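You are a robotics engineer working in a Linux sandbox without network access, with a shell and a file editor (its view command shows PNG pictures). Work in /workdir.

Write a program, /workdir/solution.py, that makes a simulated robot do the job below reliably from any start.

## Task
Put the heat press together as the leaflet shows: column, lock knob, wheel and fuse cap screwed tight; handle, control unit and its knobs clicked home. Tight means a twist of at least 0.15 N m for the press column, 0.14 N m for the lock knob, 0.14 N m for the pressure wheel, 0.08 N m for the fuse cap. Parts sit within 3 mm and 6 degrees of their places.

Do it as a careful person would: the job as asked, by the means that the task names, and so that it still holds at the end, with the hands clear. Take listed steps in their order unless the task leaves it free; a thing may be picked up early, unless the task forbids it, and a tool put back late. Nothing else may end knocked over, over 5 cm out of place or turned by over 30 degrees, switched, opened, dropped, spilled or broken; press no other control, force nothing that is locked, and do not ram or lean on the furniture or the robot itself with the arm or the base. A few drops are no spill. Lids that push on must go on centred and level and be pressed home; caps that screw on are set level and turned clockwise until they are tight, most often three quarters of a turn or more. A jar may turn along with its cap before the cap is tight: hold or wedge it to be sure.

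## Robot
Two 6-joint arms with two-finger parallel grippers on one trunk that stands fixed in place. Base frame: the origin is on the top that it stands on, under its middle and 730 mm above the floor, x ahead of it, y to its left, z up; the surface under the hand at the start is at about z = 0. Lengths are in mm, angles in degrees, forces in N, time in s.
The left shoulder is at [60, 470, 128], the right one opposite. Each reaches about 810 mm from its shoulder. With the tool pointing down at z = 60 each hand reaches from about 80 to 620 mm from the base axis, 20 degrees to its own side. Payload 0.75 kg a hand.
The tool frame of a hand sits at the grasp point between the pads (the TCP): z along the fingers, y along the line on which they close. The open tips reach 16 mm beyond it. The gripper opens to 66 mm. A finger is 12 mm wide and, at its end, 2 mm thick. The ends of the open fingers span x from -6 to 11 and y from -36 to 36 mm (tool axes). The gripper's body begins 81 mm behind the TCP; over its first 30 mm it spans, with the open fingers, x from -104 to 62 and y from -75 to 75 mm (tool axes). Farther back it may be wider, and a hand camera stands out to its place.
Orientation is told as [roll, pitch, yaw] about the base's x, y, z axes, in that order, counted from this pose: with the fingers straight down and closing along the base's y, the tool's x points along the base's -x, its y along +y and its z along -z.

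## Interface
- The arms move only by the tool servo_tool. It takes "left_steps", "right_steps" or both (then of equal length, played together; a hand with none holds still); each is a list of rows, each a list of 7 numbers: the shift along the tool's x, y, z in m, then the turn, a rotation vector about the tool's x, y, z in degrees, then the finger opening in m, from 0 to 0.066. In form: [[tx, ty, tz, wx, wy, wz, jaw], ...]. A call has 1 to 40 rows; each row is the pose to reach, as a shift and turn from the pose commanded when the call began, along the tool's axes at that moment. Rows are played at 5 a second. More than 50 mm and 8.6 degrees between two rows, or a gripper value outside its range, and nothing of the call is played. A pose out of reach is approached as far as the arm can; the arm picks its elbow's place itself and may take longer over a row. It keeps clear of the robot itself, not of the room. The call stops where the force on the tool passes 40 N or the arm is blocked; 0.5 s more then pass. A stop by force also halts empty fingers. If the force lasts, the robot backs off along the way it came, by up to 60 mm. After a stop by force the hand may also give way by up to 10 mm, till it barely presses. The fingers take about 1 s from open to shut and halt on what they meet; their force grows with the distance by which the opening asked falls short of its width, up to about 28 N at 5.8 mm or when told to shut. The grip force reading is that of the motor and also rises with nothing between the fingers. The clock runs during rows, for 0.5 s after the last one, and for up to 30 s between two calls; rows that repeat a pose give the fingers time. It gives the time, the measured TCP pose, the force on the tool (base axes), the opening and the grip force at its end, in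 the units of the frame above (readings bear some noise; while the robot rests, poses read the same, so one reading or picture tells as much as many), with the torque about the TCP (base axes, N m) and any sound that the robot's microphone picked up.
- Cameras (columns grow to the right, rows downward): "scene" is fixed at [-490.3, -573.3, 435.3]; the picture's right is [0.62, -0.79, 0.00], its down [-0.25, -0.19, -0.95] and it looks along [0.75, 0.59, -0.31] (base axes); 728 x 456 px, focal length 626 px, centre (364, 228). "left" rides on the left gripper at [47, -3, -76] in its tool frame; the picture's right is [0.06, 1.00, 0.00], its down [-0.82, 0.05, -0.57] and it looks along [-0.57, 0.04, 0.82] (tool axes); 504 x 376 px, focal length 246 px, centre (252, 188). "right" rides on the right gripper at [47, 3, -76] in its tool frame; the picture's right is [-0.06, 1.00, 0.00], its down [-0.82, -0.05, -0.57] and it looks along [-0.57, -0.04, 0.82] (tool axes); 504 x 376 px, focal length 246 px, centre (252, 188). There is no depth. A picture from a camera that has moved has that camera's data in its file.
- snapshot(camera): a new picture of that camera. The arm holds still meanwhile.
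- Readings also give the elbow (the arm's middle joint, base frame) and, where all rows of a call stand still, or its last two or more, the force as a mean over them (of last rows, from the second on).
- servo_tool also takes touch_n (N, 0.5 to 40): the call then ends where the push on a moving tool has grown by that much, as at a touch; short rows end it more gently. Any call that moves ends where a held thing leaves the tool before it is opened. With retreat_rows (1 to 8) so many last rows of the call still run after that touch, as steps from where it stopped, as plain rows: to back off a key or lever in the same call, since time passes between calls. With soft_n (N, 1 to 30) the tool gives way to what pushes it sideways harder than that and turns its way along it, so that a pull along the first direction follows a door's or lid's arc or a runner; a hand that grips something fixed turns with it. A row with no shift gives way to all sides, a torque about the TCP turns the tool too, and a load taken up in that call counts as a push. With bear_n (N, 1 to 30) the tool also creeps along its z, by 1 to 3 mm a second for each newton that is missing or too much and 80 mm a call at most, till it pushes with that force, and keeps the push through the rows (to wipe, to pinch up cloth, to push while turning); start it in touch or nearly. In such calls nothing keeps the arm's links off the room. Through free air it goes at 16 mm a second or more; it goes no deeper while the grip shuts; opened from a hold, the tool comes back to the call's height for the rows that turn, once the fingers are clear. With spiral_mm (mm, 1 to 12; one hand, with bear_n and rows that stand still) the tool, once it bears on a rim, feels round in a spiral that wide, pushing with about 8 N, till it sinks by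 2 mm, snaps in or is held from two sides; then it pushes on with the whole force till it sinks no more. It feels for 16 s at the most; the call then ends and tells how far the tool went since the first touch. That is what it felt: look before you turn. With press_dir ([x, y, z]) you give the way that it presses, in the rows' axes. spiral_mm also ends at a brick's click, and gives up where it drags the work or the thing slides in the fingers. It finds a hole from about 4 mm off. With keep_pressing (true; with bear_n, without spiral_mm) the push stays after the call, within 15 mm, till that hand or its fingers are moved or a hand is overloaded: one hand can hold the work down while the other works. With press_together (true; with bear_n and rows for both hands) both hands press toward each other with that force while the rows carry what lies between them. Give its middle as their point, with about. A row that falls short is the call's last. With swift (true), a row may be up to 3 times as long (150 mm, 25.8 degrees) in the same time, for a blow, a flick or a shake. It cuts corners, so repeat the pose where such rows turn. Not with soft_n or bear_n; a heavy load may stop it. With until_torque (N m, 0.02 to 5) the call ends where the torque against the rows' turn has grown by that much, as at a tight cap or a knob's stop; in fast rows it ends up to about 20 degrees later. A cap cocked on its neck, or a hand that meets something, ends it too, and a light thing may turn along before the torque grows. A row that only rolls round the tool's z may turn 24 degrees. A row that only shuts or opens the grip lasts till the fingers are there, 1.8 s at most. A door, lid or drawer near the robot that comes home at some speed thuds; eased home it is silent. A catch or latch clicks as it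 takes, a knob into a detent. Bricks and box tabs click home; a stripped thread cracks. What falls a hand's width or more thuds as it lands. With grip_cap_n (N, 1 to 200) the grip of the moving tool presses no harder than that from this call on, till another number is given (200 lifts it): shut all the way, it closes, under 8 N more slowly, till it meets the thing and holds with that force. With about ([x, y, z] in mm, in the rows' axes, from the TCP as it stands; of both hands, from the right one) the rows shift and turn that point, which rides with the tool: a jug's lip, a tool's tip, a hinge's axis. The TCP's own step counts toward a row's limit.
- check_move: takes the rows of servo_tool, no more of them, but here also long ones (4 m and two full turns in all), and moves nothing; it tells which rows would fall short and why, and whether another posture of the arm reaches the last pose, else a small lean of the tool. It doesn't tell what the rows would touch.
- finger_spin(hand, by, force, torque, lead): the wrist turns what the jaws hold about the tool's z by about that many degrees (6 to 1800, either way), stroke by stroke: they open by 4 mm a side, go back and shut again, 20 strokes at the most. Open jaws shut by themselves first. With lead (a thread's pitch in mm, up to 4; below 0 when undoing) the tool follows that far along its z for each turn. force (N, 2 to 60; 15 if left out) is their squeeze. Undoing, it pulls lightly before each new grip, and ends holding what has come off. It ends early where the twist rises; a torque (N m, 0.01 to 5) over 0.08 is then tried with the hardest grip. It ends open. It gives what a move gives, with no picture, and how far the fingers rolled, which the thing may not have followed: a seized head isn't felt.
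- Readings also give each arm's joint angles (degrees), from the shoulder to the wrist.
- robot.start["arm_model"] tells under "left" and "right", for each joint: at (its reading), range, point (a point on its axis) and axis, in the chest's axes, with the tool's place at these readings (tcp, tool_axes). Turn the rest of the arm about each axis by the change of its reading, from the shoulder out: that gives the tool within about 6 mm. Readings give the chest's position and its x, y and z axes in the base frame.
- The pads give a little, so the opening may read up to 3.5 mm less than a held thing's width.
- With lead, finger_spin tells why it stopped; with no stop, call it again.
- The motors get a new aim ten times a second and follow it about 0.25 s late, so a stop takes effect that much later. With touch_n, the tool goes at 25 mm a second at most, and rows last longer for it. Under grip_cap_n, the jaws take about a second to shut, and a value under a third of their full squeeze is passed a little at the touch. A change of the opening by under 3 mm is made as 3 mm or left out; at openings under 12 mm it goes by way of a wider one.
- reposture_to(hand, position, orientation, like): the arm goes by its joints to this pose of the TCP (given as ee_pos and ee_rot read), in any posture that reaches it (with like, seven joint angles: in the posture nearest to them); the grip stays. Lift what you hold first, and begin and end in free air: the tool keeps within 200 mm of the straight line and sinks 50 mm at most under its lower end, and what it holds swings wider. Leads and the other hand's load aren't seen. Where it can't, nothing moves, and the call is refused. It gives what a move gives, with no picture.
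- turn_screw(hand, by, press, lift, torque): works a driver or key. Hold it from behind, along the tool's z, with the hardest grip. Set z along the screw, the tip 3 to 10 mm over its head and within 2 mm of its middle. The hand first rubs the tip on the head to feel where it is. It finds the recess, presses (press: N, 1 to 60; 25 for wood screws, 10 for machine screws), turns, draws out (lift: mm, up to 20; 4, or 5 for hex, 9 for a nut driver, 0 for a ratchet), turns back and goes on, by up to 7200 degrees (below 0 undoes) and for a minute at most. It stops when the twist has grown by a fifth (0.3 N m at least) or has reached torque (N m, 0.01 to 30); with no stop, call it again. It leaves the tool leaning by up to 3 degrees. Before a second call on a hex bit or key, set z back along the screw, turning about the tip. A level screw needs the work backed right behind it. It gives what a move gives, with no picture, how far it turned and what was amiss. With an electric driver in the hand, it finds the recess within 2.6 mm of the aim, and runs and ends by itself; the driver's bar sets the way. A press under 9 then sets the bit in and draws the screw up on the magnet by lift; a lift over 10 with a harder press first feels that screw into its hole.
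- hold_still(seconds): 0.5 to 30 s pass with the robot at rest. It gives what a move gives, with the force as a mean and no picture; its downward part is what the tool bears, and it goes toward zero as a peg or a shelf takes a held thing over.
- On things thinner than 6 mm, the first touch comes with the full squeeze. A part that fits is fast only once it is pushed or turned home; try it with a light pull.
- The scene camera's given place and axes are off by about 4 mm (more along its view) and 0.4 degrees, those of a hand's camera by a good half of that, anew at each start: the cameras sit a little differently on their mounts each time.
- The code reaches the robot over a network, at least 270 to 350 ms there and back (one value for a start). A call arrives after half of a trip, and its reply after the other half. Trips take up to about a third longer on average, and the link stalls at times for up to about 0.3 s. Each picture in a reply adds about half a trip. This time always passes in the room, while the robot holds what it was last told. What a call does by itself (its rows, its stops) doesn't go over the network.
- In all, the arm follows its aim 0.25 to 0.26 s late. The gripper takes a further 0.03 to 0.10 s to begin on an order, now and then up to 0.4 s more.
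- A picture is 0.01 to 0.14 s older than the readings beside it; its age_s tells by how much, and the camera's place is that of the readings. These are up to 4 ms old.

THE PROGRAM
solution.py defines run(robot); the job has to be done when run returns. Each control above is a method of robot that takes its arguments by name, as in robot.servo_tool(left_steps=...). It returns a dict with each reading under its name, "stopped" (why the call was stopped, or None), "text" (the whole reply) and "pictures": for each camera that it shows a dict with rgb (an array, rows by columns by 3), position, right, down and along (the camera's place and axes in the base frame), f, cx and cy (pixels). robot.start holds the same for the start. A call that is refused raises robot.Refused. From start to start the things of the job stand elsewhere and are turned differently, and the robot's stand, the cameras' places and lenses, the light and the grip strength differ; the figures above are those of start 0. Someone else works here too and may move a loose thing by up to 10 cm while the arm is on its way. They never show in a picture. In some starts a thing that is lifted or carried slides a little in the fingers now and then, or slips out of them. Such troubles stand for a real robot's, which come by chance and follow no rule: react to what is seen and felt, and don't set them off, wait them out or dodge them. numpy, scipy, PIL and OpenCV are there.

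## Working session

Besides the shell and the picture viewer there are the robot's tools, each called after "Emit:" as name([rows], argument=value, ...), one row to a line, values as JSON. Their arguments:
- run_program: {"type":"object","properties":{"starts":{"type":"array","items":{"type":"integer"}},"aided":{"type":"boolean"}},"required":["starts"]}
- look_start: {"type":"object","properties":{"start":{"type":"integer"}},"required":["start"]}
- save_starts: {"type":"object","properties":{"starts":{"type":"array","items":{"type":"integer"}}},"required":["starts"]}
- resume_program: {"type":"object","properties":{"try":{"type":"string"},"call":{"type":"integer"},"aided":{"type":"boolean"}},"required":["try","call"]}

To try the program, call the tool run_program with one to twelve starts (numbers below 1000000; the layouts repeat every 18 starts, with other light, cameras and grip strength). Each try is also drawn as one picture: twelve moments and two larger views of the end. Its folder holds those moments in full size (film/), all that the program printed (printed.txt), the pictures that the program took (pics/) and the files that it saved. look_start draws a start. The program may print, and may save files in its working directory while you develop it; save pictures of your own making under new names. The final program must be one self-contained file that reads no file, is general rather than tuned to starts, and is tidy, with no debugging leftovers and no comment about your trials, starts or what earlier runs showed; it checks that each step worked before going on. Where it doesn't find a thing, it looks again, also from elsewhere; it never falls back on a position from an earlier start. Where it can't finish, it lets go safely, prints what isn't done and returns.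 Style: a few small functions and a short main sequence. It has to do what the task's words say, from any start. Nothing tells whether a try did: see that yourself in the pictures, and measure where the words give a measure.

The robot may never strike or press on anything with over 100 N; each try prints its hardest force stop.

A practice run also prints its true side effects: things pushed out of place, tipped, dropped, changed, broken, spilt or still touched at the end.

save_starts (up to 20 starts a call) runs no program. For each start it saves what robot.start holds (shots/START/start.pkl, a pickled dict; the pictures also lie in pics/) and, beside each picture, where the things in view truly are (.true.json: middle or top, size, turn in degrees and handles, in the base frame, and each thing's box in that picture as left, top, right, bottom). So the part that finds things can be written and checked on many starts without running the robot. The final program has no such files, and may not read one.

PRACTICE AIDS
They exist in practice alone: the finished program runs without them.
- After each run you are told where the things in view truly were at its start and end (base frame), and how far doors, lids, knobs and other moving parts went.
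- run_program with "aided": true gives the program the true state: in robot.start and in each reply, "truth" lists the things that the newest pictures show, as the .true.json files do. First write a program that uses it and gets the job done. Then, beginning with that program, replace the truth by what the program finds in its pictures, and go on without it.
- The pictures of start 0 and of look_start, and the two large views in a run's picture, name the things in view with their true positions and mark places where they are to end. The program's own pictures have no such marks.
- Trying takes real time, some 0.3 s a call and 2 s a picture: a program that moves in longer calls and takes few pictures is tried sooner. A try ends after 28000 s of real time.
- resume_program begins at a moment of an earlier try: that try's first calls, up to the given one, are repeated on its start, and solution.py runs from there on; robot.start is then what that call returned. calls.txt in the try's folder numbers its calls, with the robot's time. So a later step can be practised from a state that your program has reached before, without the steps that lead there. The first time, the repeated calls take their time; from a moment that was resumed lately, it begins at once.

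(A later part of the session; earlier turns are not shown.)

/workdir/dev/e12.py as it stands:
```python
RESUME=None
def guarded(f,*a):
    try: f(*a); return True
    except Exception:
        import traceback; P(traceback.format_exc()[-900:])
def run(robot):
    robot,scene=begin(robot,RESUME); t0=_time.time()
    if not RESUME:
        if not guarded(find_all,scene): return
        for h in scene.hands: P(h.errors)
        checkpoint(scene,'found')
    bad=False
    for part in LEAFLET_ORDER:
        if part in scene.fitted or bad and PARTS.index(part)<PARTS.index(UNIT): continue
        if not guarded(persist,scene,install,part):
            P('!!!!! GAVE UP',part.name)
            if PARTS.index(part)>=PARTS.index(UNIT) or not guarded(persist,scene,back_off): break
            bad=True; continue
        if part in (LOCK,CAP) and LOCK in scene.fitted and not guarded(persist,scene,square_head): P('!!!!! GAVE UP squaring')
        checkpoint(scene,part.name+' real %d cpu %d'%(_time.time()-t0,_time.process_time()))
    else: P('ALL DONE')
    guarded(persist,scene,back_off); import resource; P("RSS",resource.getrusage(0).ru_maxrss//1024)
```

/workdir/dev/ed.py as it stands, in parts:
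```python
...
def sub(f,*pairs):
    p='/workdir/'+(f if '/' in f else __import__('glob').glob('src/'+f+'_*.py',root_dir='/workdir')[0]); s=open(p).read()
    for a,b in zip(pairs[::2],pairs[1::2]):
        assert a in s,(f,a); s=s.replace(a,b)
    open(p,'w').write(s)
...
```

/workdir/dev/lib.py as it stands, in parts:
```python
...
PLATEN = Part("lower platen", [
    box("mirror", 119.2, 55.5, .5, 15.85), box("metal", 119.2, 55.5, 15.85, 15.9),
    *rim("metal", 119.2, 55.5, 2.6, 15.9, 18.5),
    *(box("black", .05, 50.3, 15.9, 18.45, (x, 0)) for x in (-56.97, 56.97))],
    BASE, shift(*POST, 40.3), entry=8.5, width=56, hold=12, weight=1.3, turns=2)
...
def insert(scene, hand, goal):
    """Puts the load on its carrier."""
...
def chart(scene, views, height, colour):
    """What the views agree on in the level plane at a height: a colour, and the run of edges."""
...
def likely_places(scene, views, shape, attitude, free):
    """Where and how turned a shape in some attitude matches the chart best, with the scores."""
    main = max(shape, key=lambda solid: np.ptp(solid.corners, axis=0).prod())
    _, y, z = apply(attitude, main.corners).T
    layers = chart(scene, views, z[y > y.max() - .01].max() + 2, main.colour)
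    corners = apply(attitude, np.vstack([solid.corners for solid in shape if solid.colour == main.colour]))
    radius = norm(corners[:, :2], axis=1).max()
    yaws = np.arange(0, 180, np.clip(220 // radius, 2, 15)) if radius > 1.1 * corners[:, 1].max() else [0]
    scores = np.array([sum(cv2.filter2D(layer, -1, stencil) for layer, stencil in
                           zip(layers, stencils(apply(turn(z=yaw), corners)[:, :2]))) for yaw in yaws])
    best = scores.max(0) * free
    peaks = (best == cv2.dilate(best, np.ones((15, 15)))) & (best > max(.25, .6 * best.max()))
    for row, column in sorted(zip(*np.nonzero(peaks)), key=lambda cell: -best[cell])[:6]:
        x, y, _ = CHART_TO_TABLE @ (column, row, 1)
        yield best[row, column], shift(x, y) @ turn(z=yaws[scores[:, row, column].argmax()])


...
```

```bash
cd /workdir; cat src/c_parts.py src/j_main.py; cat dev/det.py
```

```text
# ---------------------------------------------------------------- the kit

@dataclass(eq=False)
class Part:
    """A part stands on z = 0 of its own frame and is gripped across its y."""
    name: str
    shape: list
    carrier: "Part" = None      # the part that gives it its place
    seat: np.ndarray = None     # that place, in the carrier's frame
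    entry: float = 0.           # how far above the seat it meets the carrier
    rest: float = 0.            # how far above the seat it is first let go
    width: float = 0.           # between the fingers
    hold: float = 0.            # height of the grip
    weight: float = 0.          # N
    squeeze: float = 200.       # N that the grip may have
    turns: int = 24             # in how many ways round its z it looks the same
    reversible: bool = False    # whether it is the same end for end
    pitch: float = 0.           # of its thread
    twist: float = 0.           # N m that make it tight
    pressed: bool = False
    stand: tuple = ()           # the wooden block that it comes in

    def __post_init__(self):
        self.corners = np.vstack([solid.corners for solid in self.shape])
        self.size = np.ptp(self.corners, axis=0)
        self.long = self.size[0] > 60
        self.top = UP * self.corners[:, 2].max()
        edges = np.vstack([solid.edges for solid in self.shape])
        points = np.linspace(edges[:, :3], edges[:, 3:6], 30).reshape(-1, 3)
        self.cloud = points[np.unique(points // 6, axis=0, return_index=True)[1]]
        self.bearers = [self.carrier, *self.carrier.bearers] if self.carrier else []
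        self.spins = [turn(z=360 * k / self.turns) for k in range(self.turns)]
        self.upended = pose(self.top) @ turn(y=180)
        self.spins += [self.upended @ spin for spin in self.spins if self.reversible]

    def span(self, grasp):
        """How wide it is between the fingers, at this pose in the tool's frame."""
        return self.size[2] if abs(grasp[1, 2]) > .5 else self.width

    def opening(self, grasp):
        return min(self.span(grasp) + 10, 66)


def bore(diameter, z=0.):
    return drum("hole", diameter, z - .05, z)


def dial(colour, x):
    return [drum(colour, 30.9, 46.6, 46.65, (x, 0)), drum("white", 25.1, 46.6, 46.7, (x, 0)),
            drum("metal", 5.9, 46.6, 56.5, (x, 0))]


ARM_OUTLINE = np.array([(75, 14.2), (66, 20), (-66, 20), (-75, 14.2)])
ARROW = np.array([(46.7, 0), (32.4, 8.2), (32.4, -8.2)])
BOSS, POST, SOCKET = (-40, 65), (-40, -45), (78.6, -10)
ARM_HOLE = np.array([55., 0, 0])        # for the column
COLUMN_SHOULDER = 27.       # how far above its seat the press arm meets the column's full width

BASE = Part("base", [
    box("teal", 239.1, 209.2, 6.5, 12.4), drum("teal", 41.8, 12.4, 44.4, BOSS),
    drum("hole", 14.7, 44.4, 44.45, BOSS), box("teal", 69.2, 39.3, 12.4, 42.5, POST),
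    box("metal", 49, 22.4, 42.5, 48.2, POST), *rim("black", 63.2, 117.5, 3, 12.4, 20, SOCKET)],
    turns=1)
COLUMN = Part("press column", [
    drum("mirror", 14, 0, 12), drum("mirror", 23.7, 12, 115), drum("mirror", 23.7, 115, 116.5, top=21),
    drum("black", 21, 116.5, 116.55), drum("mirror", 7.8, 116.5, 131.2)],
    BASE, shift(*BOSS, 33.4), entry=11, rest=8, width=24, hold=100, weight=1.6, pitch=2, twist=.15,
    stand=(box("wood", 40.3, 40.3, -2, 11.8),))
TUBE = Part("spacer tube", [drum("black", 34.9, .5, 78.5)],
            COLUMN, shift(z=11.6), entry=119, width=35, hold=62, weight=.9, reversible=True)
PLATEN = Part("lower platen", [
    box("mirror", 119.2, 55.5, .5, 15.85), box("metal", 119.2, 55.5, 15.85, 15.9),
    *rim("metal", 119.2, 55.5, 2.6, 15.9, 18.5),
    *(box("black", .05, 50.3, 15.9, 18.45, (x, 0)) for x in (-56.97, 56.97))],
    BASE, shift(*POST, 40.3), entry=8.5, width=56, hold=12, weight=1.3, turns=2)
PAD = Part("silicone pad", [box("red", 112.9, 48.9, .7, 10.8)],
           BASE, shift(*POST, 56), entry=3.5, width=49, hold=12, weight=.5, squeeze=8, turns=2)
HEAD = Part("heater head", [
    box("black", 114, 53.9, .7, 4), box("black", 111.7, 50.2, 4, 29), box("mirror", 12, 12, 29, 82),
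    drum("mirror", 7, 82, 96.7), prism("yellow", ARROW, 29, 29.05), prism("yellow", -ARROW, 29, 29.05)],
    BASE, shift(*POST, 68), entry=8, width=12, hold=66, weight=1.6, turns=2)
SPRING = Part("coil spring", [drum("gold", 23.9, .7, 23)],
              HEAD, shift(z=30), entry=67, width=24, hold=14, reversible=True)
ARM = Part("press arm", [
    prism("teal", np.vstack([ARM_OUTLINE, -ARM_OUTLINE]), .5, 26), drum("hole", 10.1, 26, 26.05),
    drum("hole", 24.3, 26, 26.05, (55, 0)), box("hole", 12.4, 12.4, 26, 26.05, (-55, 0))],
    BASE, shift(-40, 10, 124) @ turn(z=90), entry=41, width=40, hold=14, weight=1.4, turns=1)
WHEEL = Part("pressure wheel", [drum("orange", 18, 0, 7), drum("orange", 45.2, 7, 20.8), bore(7.5)],
             ARM, shift(-55, 0, 26), entry=15, rest=5, width=46, hold=15, pitch=1.25, twist=.14)
LOCK = Part("lock knob", [
    drum("black", 18, 0, 7.5), drum("black", 31.5, 7.5, 19.8), drum("black", 28.2, 19.8, 21.9)],
    ARM, shift(55, 0, 26.5), entry=15, rest=7.5, width=32, hold=15, pitch=1.25, twist=.14)
ROD = Part("handle rod", [drum("mirror", 9.8, 0, 84.5)],
           ARM, shift(z=8), entry=18, rest=1, width=10, hold=66, pressed=True, reversible=True,
           stand=(box("wood", 30.2, 30.2, 0, 20.4),))
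GRIP = Part("handle grip", [
    drum("black", 23.9, 0, 20), drum("black", 23.9, 20, 39, top=26.7), drum("black", 26.7, 39, 43.5, top=26.1),
    drum("black", 26.1, 43.5, 45.7, top=20.5), bore(9.5)],
    ROD, shift(z=65), entry=20, rest=1, width=24, hold=17, pressed=True)
UNIT = Part("control unit", [
    box("white", 110.4, 56.3, .5, 46.6), *dial("red", -36), *dial("blue", 2),
    drum("gold", 13.4, 46.6, 52, (38.1, 0)), drum("hole", 7.8, 52, 52.05, (38.1, 0))],
    BASE, shift(*SOCKET, 13) @ turn(z=90), entry=7.5, rest=1, width=56, hold=32, weight=1.4,
    turns=1, pressed=True)
FUSE = Part("fuse", [drum("mirror", 6, 0, 32)],
            UNIT, shift(38.1, 0, 22), entry=30, rest=24.5, width=6, hold=28, pressed=True,
            reversible=True, stand=(box("wood", 24.2, 24.2, 0, 12.4),))
TIME_KNOB = Part("time knob", [drum("blue", 21.5, .6, 15.4), bore(6.4, .6)],
                 UNIT, shift(2, 0, 47), entry=10, rest=1, width=22, hold=11, pressed=True)
HEAT_KNOB = Part("heat knob", [drum("red", 21.5, .6, 15.4), bore(6.4, .6)],
                 UNIT, shift(-36, 0, 47), entry=10, rest=1, width=22, hold=11, pressed=True)
CAP = Part("fuse cap", [drum("black", 20.4, .6, 13.4)],
           UNIT, shift(38.1, 0, 47), entry=6.5, rest=2, width=21, hold=10.5, pitch=1.25, twist=.08)
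LEAFLET_ORDER = [COLUMN, TUBE, PLATEN, PAD, HEAD, SPRING, ARM, WHEEL, LOCK, ROD, GRIP, UNIT, FUSE,
                 TIME_KNOB, HEAT_KNOB, CAP]
KNOBS = [WHEEL, LOCK, TIME_KNOB, HEAT_KNOB, CAP]
TRAYS = [Part("tray", [box("pale", 320, 260, 0, 5), *rim("white", 320, 260, 3, 5, 13)], turns=2)
         for _ in range(2)]
PARTS = [BASE, *LEAFLET_ORDER, *TRAYS]

# What the hands keep away from: the wall, the robot's own mast and feet, the leaflet and the trays' rims.
ROOM = [box("pale", 1200, 100, 0, 900, (300, -675)), drum("black", 110, 0, 700)] + [
    drum("black", diameter, 0, height, at[:2])
    for at in SHOULDER.values() for diameter, height in ((220, 30), (130, 150))]
LEAFLET = [box("pale", 24, 500, 0, 34 * (k + 1), (531 + 24 * k, 0)) for k in range(8)]
TRAY_GUARD = rim("white", 320, 260, 3, 13, 18)


# ---------------------------------------------------------------- the job

def bring(scene, part):
    """Takes a part to its seat, changing hands or grip on the way if need be."""
    for _ in range(4):
        find(scene, part)
        plan, final = plan_move(scene, part)
        hand = plan.hand
        P("#####", part.name, hand.side, "cost %.0f lean %.0f" % (plan.cost, angle_between(plan.grasp[:3, 2], -UP)), final or plan.goal[:3, 3])  #D
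        pick(scene, part, plan)
        hand.clicks = 0
        (insert if final else set_down)(scene, hand, plan.goal)
        if final and part.pressed:      # the fuse only as far as the fingers can follow it
            height, force = (10, 19) if part is FUSE else (-4, 32)
            hand.push(apply(hand.grasp, part.hold * UP), apply(scene.seat(part), (part.hold + height) * UP), force)
        let_go(scene, hand, part)
        if final:
            scene.fitted.append(part)
            scene.fast |= {part} if part.pressed and hand.clicked else set()
            return
    raise Trouble(f"no grip brings the {part.name} to its place")


def check_seated(scene, part, height):
    """Looks whether a part is in its place, or no more than so high above it."""
    scene.disturb()
    scene.loosen(part, spread((.1, .1, 1.5, .1, .1, .1)))
    there, miss = inspect(scene, part, *part.bearers), scene.miss(part)
    P("   seated?", there, miss, tstr(_robot[0], part.name), tmiss(part))  #D
    if not there or norm(miss[:2]) > 3.5 or miss[2] > height + 3 or norm(miss[3:]) > 6:
        if part not in scene.fast:
            scene.fitted.remove(part)
        raise Trouble(f"the {part.name} does not sit in its place")
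    middle, along = apply(scene.poses[part], part.top / 2), scene.poses[part][:3, 0]
    middle[2] -= miss[2] if part in scene.fast else min(miss[2], 0)
    scene.put(part, pose(middle - part.top / 2) @ turn(z=heading(along)), (.6, .6, .5, .4, .4, .5))


def install(scene, part):
    """Puts a part in its place and makes it fast there."""
    if part not in scene.fitted:
        bring(scene, part)
    if part is FUSE:        # in its holder it can be felt, but not seen
        return press_home(scene, part)
    if (part.pressed or part.twist) and part not in scene.fast:
        check_seated(scene, part, part.rest)
        (press_home if part.pressed else screw_tight)(scene, part)
    check_seated(scene, part, 0)


def back_off(scene):
    """Puts down what is held, and takes the hands up and away."""
    for hand in scene.hands:
        if hand.load and not hand.grips(hand.load, hand.grasp):     # it will be looked for below the hand
            scene.put(hand.load, shift(*(hand.tool @ hand.grasp - hand.source)[:2, 3]) @ hand.source, ASKEW)
            hand.load = None
        if not hand.load and norm((hand.tool - PARKED[hand.side])[:3, 3]) < 50:
            continue
        if not hand.load:
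            hand.set_jaw(hand.width + 10)
        if within_range(hand.posture(shift(z=40) @ hand.tool)):
            hand.line(shift(z=40) @ hand.tool)
        if part := hand.load:
            set_down(scene, hand, hand.source)
            let_go(scene, hand, part)
        park(scene, hand)


def persist(scene, step, *arguments):
    """Tries a step up to five times."""
    for hand in scene.hands:
        hand.shunned = []
    for attempt in range(5):
        try:
            if attempt:
                back_off(scene)
            return step(scene, *arguments)
        except Trouble as trouble:
            P("!!!!! TROUBLE", _robot[0].n, trouble)  #D
            if attempt == 4:
                raise


def run(robot):
    scene, to_do = Scene(robot), list(LEAFLET_ORDER)
    try:
        persist(scene, find_all)
        for part in LEAFLET_ORDER:
            persist(scene, install, part)
            to_do.remove(part)
            if part in (LOCK, CAP):
                persist(scene, square_head)
    except Trouble as trouble:
        print(f"Gave up: {trouble}. Not fitted: {', '.join(part.name for part in to_do) or 'nothing'}.")
    with suppress(Trouble):
        persist(scene, back_off)


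import sys,time,types,os; sys.path.insert(0,'/workdir/dev')
from lib import *
import lib
def fresh(run):
    views,cal,truth=load('/workdir/runs/%s/survey.pkl'%run)
    hands=[views[0].hand,views[-1].hand]
    H=lib.Hand; it=iter(hands); lib.Hand=lambda r,s:next(it); scene=Scene(None); lib.Hand=H
    old=[h.errors for h in hands]
    for h in hands: h.errors=np.zeros(18)
    for v in views+cal: v.image=white_balanced(v.image); v.hidden=v.finger_mask()
    lib._robot[0]=types.SimpleNamespace(n=0,truth=truth)
    return scene,views,cal,truth,old
if __name__=='__main__':
  os.makedirs('/tmp/det',exist_ok=True); os.chdir('/tmp/det')
  V='-v' in sys.argv; lib.seen=lambda *a:None; lines=[]; lib.P=lambda *a:lines.append(' '.join(map(str,a)))
  for run in [a for a in sys.argv[1:] if a[0]!='-']:
    scene,views,cal,truth,old=fresh(run); t0=time.time()
    s,T,_=next(guesses(scene,BASE,views)); t=truth['heat press base']
    ok=calibrate(scene,views+cal); G=pose((truepose(BASE)-scene.poses[BASE])[:3,3])
    print(run,'rough %.2f'%s,(T[:2,3]-t['centre'][:2]),'cal',ok,len(cal),'gauge',to_twist(inverse(truepose(BASE))@scene.poses[BASE]),'%.0fs'%(time.time()-t0)); 
    if V: print(lines[-1])
    scene.fixtures.append((LEAFLET,shift(y=scene.poses[BASE][1,3])))
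    for p in SEARCH_ORDER:
        ok=locate(scene,p,views); e=None
        t=truth.get(p.name) or ok and truth.get('platen tray' if scene.poses[p][1,3]>0 else 'control tray') if p in TRAYS or p.name in truth else None
        if ok and t: e=apply(G@scene.poses[p],(0,0,t['size'][2]/2))-t['centre']; tl=angle_between(scene.poses[p][:3,2],UP)-t['tilt']
        m=[float(x.split()[0]) for x in lines[-1].split(':')[1].split('|') if x.strip()]+[0,0]
        if V or not ok or e is not None and (norm(e)>6.5 or abs(tl)>8) or m[0]-m[1]<.06 and p not in TRAYS: print('  ',ok,None if e is None else (e.round(0),round(tl)),lines[-1][10:])
    print('   %.0fs'%(time.time()-t0))
```

```bash
cd /workdir; cp -r src src_bak_ctx13; cat dev/ed.py; cat dev/mk.sh; diff src_bak_ctx12/i_find.py src/i_find.py | head -120
```

```text
import re
def sub(f,*pairs):
    p='/workdir/'+(f if '/' in f else __import__('glob').glob('src/'+f+'_*.py',root_dir='/workdir')[0]); s=open(p).read()
    for a,b in zip(pairs[::2],pairs[1::2]):
        assert a in s,(f,a); s=s.replace(a,b)
    open(p,'w').write(s)
def fn(f,new):
    """replace a def (top level or method) by name"""
    p='/workdir/'+(f if '/' in f else __import__('glob').glob('src/'+f+'_*.py',root_dir='/workdir')[0]); s=open(p).read()
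    new=new.strip('\n'); ind,name=re.match(r'( *)def (\w+)',new).groups()
    m=re.search(r'^%sdef %s\(.*?\n(?=\n*^ {0,%d}\S|\n*\Z)'%(ind,name,len(ind)),s,re.S|re.M); assert m,name
    open(p,'w').write(s[:m.start()]+new+'\n'+s[m.end():])
#!/bin/bash
# usage: dev/mk.sh [dev files...]  -> solution.py = src/* + hooks + files ; always refreshes dev/lib.py (src + hooks)
cd /workdir; cat src/*.py dev/hooks.py > dev/lib.py; cat dev/lib.py "$@" > solution.py; python3 -m py_compile solution.py
8,9c8,10
<                 SPRING, GRIP, LOCK, CAP]       # what is found is no longer mistaken for a later one
< ASKEW = (3, 3, 3, 7, 7, 4)      # the deviations of a part that may rest on an edge
---
>                 SPRING, LOCK, GRIP, CAP]       # what is found is no longer mistaken for a later one
> # The deviations of a part that rests level, and of one that may rest on an edge.
> LEVEL, ASKEW = (3, 3, .4, .2, .2, 4), (3, 3, 3, 7, 7, 4)
15,16d15
<     if colour not in TELLING_COLOURS:
<         return 0 * tints[..., 0]
17a17,21
>     if colour == "mirror":      # it has no colour, but it stands out from the ground
>         grey = (200 * light - 240).clip(0, 255).astype(np.uint8)
>         return np.tanh(cv2.absdiff(grey, cv2.medianBlur(grey, 31)) / np.float32(10)) ** 2
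>     if colour not in TELLING_COLOURS:
>         return 0 * light
24c28
<     """The pixels that show neither the fingers nor a thing that is known."""
---
>     """The pixels that show neither the fingers nor a thing that is known, unless it is a bare floor."""
28,30c32,37
<             corners = apply(to_camera @ frame, solid.corners)
<             if corners[:, 2].min() > 20 and solid not in FLOORS:
<                 cv2.fillConvexPoly(covered, cv2.convexHull(view.pixels(corners).round().astype(np.int32)), 1)
---
>             corners = apply(to_camera @ frame, np.linspace(solid.edges[:, :3], solid.edges[:, 3:6], 9).reshape(-1, 3))
>             if len(corners := corners[corners[:, 2] > 20]):
>                 outline = cv2.convexHull(view.pixels(corners).round().astype(np.int32))
>                 cv2.polylines(covered, [outline], True, 1, 5)
>                 if solid not in FLOORS:
>                     cv2.fillConvexPoly(covered, outline, 1)
75c82
<     for row, column in sorted(zip(*np.nonzero(peaks)), key=lambda cell: -best[cell])[:4]:
---
>     for row, column in sorted(zip(*np.nonzero(peaks)), key=lambda cell: -best[cell])[:6]:
91c98
<             sigmas = ASKEW if askew else (3, 3, .4, .2, .2, 4)
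---
>             sigmas = ASKEW if askew else LEVEL
94a102,104
>     for stand in (frame for fixture, frame in scene.fixtures if fixture is part.stand):
>         yield .45, stand, (.3, .3, .5, 1, 1, 1)
>         yield .35, shift(z=part.stand[0].upper[0, 2]) @ stand, (6, 6, .5, 1, 1, 1)
113c123
<         stayed = any(norm(apply(frame, part.top / 2) - apply(each, part.top / 2)) < 10 for each in before)
---
>         stayed = any(norm(apply(frame - each, part.top / 2)) < 10 for each in before)
131a142,148
> def locate_anew(scene, parts, views):
>     for part in parts:
>         scene.poses.pop(part, None)
>     for part in parts:
>         locate(scene, part, views)
> 
> 
204,205c221,243
<     for part in SEARCH_ORDER:
<         locate(scene, part, views[:12])
---
>     locate_anew(scene, SEARCH_ORDER, views[:12])
>     scene.fixtures += [(TRAY_GUARD, scene.poses[tray]) for tray in TRAYS if tray in scene.poses]
> 
> 
> def bore_evidence(scene, view, part, frame):
>     """Above 0 if the view shows a dark hole in the underside of a part at this pose, below 0 if it shows none."""
>     frame = inverse(view.camera) @ fit(view, part.shape, frame, spread(LEVEL, frame), scene.placed(but=part)).pose
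>     rings = [view.pixels(apply(frame, bore(diameter).upper)) for diameter in (3, 16)]
>     middle, around = (np.median(channel_sum(sample(view.image, ring[None]))) for ring in rings)
>     return (.55 - middle / (around + 1)) * (angle_between(frame[:3, 2], frame[:3, 3]) < 65 and view.shows(rings[0]).all())
> 
> 
> def tell_ends(scene, part, views):
>     """Sees by its bore which way round a knob rests, since its outline hardly tells."""
>     for view in views:
>         frame = scene.poses[part]
>         evidence = bore_evidence(scene, view, part, frame) - bore_evidence(scene, view, part, frame @ part.upended)
>         if evidence < -.1:
>             P("   UPENDED", evidence)  #D
>             scene.put(part, frame @ part.upended, LEVEL)
>             scene.sight(view, part)
>         if abs(evidence) > .1:
>             return
209c247,248
<     """Makes sure from nearby where a part is; if it has gone, surveys the table for it."""
---
>     """Makes sure from nearby where a part is; if it has gone, surveys the table for it and for its like."""
>     alike = [each for each in SEARCH_ORDER if each not in scene.fitted and each.shape[0].colour == part.shape[0].colour]
211c250,252
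<         if part in scene.poses and locate(scene, part, list(islice(close_views(scene, part), 2))):
---
>         if part in scene.poses and locate(scene, part, views := list(islice(close_views(scene, part), 2))):
>             if part in KNOBS:
>                 tell_ends(scene, part, chain(views, islice(close_views(scene, part), 6)))
214c255
<             locate(scene, part, survey(scene, swivel))
---
>             locate_anew(scene, alike, survey(scene, swivel))
```

```bash
cd /workdir; grep -n mirror src/[abd]_*.py src/[e-h]_*.py; python3 - <<'E'
import sys; sys.path.insert(0,'dev')
from ed import *
sub('i','''    if colour == "mirror":      # it has no colour, but it stands out from the ground''','''    if colour == "mirror":      # it has no colour, but a slender thing stands out from the ground''',
'''    layers = chart(scene, views, z[y > y.max() - .01].max() + 2, main.colour)
''','''    layers = chart(scene, views, z[y > y.max() - .01].max() + 2, "metal" if shape is PLATEN.shape else main.colour)
''')
E
dev/mk.sh dev/e12.py; (python3 dev/det.py 045_start39 045_start36 045_start37 > /tmp/d1.txt 2>&1 &) ; python3 dev/det.py 045_start40 045_start38 045_start41 > /tmp/d2.txt 2>&1; sleep 5; cat /tmp/d1.txt /tmp/d2.txt | cut -c1-260
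```

```text
src/b_shape.py:7:           "mirror": (np.nan,) * 3}
045_start39 rough 0.88 [ -1. -13.] cal True 10 gauge [ 7.66 -4.87  0.17 -0.12 -0.13 -0.06] 13s
   66s
045_start36 rough 0.89 [-5. 12.] cal True 9 gauge [-2.03  4.07  0.11  0.06 -0.   -0.32] 12s
   65s
045_start37 rough 1.03 [-5.  8.] cal True 9 gauge [ 1.52 -1.68  0.19 -0.03 -0.13 -0.58] 14s
   70s
045_start40 rough 0.91 [-16.  -7.] cal True 10 gauge [ 3.64  0.38  0.15 -0.05 -0.15 -0.31] 12s
   67s
045_start38 rough 0.75 [-9. 13.] cal True 10 gauge [2.85 4.08 0.14 0.   0.07 0.29] 10s
   67s
045_start41 rough 1.05 [-6. 13.] cal True 10 gauge [ 2.36 -3.02  0.15 -0.05 -0.13 -0.39] 12s
   True (array([-2.,  0., -1.]), 0) handle grip: 0.61 s0.79 q0.77 (162 -356) L-140 | 0.55 s0.79 q0.69 (162 -356) L40 | 0.22 s0.44 q0.49 (158 -360) U0
   64s
```

```bash
cd /workdir; ls runs/*/survey.pkl | awk -F/ '{print $2}' | tr '\n' ' '; df -h /workdir | tail -1; (python3 dev/det.py 045_start42 045_start43 041_start44 045_start45 041_start46 036_start47 > /tmp/d1.txt 2>&1 &) ; python3 dev/det.py 041_start48 041_start49 037_start50 041_start51 045_start52 037_start53 > /tmp/d2.txt 2>&1; sleep 15; cat /tmp/d1.txt /tmp/d2.txt | cut -c1-260
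```

```text
030_start0 030_start4 030_start8 031_start1 031_start14 031_start17 031_start2 032_start10 032_start19 032_start20 032_start32 032_start35 032_start4 034_start18 034_start19 034_start21 034_start23 034_start25 034_start26 034_start29 034_start35 036_start36 036_start37 036_start39 036_start40 036_start41 036_start42 036_start44 036_start47 037_start38 037_start43 037_start45 037_start46 037_start48 037_start49 037_start50 037_start51 037_start52 037_start53 041_start22 041_start39 041_start42 041_start43 041_start44 041_start45 041_start46 041_start48 041_start49 041_start51 044_start54 044_start55 044_start56 044_start59 044_start62 044_start63 044_start65 044_start68 044_start70 044_start71 045_start36 045_start37 045_start38 045_start39 045_start40 045_start41 045_start42 045_start43 045_start45 045_start52 /dev/vda        252G   13G   69G  16% /
045_start42 rough 1.17 [-2.  4.] cal True 10 gauge [-1.62  0.81  0.15 -0.09 -0.09 -0.29] 11s
   67s
045_start43 rough 1.01 [ 14. -14.] cal True 10 gauge [-0.98  3.95  0.14  0.03 -0.08  0.38] 11s
   True (array([ 0., -1.,  1.]), 2) handle grip: 0.58 s0.77 q0.75 (234 -276) L136 | 0.52 s0.77 q0.67 (234 -276) L-44 | 0.18 s0.47 q0.39 (240 -288) U0
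   68s
041_start44 rough 0.86 [16.  2.] cal True 10 gauge [ 0.98  3.07  0.16 -0.04  0.01  0.36] 12s
   True (array([ 0., -2.,  0.]), 1) handle grip: 0.55 s0.79 q0.70 (220 -102) L-76 | 0.51 s0.79 q0.65 (220 -102) L104 | 0.23 s0.49 q0.47 (214 -86) U0
   66s
045_start45 rough 1.11 [ 8. 14.] cal True 10 gauge [-6.52  1.67  0.14 -0.04 -0.04  0.47] 10s
   62s
041_start46 rough 0.90 [-20.  -1.] cal True 10 gauge [0.42 6.1  0.17 0.15 0.01 0.09] 12s
   True (array([ 1., -1.,  0.]), 1) handle grip: 0.64 s0.88 q0.73 (214 -246) L-172 | 0.59 s0.88 q0.67 (214 -246) L8 | 0.06 s0.72 q0.09 (282 -318) U0
   67s
036_start47 rough 0.83 [-23.  -9.] cal True 10 gauge [-8.78  1.15  0.08  0.01  0.19  0.27] 13s
   64s
041_start48 rough 0.95 [  7. -22.] cal True 10 gauge [-6.2   5.89  0.09 -0.01 -0.14  0.05] 14s
   69s
041_start49 rough 0.95 [-10.  -2.] cal True 10 gauge [-6.02  0.87  0.19  0.02  0.09  0.13] 9s
   66s
037_start50 rough 0.79 [-27. -18.] cal True 10 gauge [-0.47 -1.54  0.14 -0.02  0.05  0.1 ] 12s
   68s
041_start51 rough 0.95 [  9. -18.] cal True 10 gauge [-1.51  0.91  0.13 -0.1  -0.05  0.31] 12s
   63s
045_start52 rough 0.89 [13. 20.] cal True 10 gauge [-6.85 -3.    0.14 -0.03 -0.08 -0.82] 10s
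   62s
037_start53 rough 0.73 [ 8. -8.] cal True 10 gauge [-4.64 -3.43  0.1   0.04  0.01 -0.61] 16s
   True (array([-1.,  1.,  0.]), -11) lock knob: 0.64 s0.97 q0.66 (170 -172) U0 | 0.32 s0.77 q0.42 (230 -300) U0 | 0.26 s0.56 q0.46 (232 -300) L72
   66s
```

```bash
cd /workdir; dev/mk.sh dev/e12.py; grep -c e18 solution.py; tail -30 solution.py
```

```text
0
def tmiss(part):
    a,b=truepose(part),truepose(part.carrier)
    return '' if a is None or b is None else 'TRUE miss %s'%(a-b@part.seat)[:3,3].round(1)
_jd=[]
def judged(part,score=None,frame=None,quality=None):
    if score is not None: return _jd.append((quality*score,score,quality,frame))
    P(' %d locate %s:'%(_robot[0].n,part.name),' | '.join('%.2f s%.2f q%.2f (%.0f %.0f) %s%.0f'%(m,s,q,*apply(T,part.top/2)[:2],'U' if T[2,2]>.5 else 'L',heading(T[:3,0] if T[2,2]>.5 else T[:3,2])) for m,s,q,T in sorted(_jd,key=lambda j:-j[0])[:3])); _jd.clear()
def surveyed(views): save((views[:12],views[12:],_robot[0].truth),'survey.pkl')
RESUME=None
def guarded(f,*a):
    try: f(*a); return True
    except Exception:
        import traceback; P(traceback.format_exc()[-900:])
def run(robot):
    robot,scene=begin(robot,RESUME); t0=_time.time()
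    if not RESUME:
        if not guarded(find_all,scene): return
        for h in scene.hands: P(h.errors)
        checkpoint(scene,'found')
    bad=False
    for part in LEAFLET_ORDER:
        if part in scene.fitted or bad and PARTS.index(part)<PARTS.index(UNIT): continue
        if not guarded(persist,scene,install,part):
            P('!!!!! GAVE UP',part.name)
            if PARTS.index(part)>=PARTS.index(UNIT) or not guarded(persist,scene,back_off): break
            bad=True; continue
        if part in (LOCK,CAP) and LOCK in scene.fitted and not guarded(persist,scene,square_head): P('!!!!! GAVE UP squaring')
        checkpoint(scene,part.name+' real %d cpu %d'%(_time.time()-t0,_time.process_time()))
    else: P('ALL DONE')
    guarded(persist,scene,back_off); import resource; P("RSS",resource.getrusage(0).ru_maxrss//1024)
```

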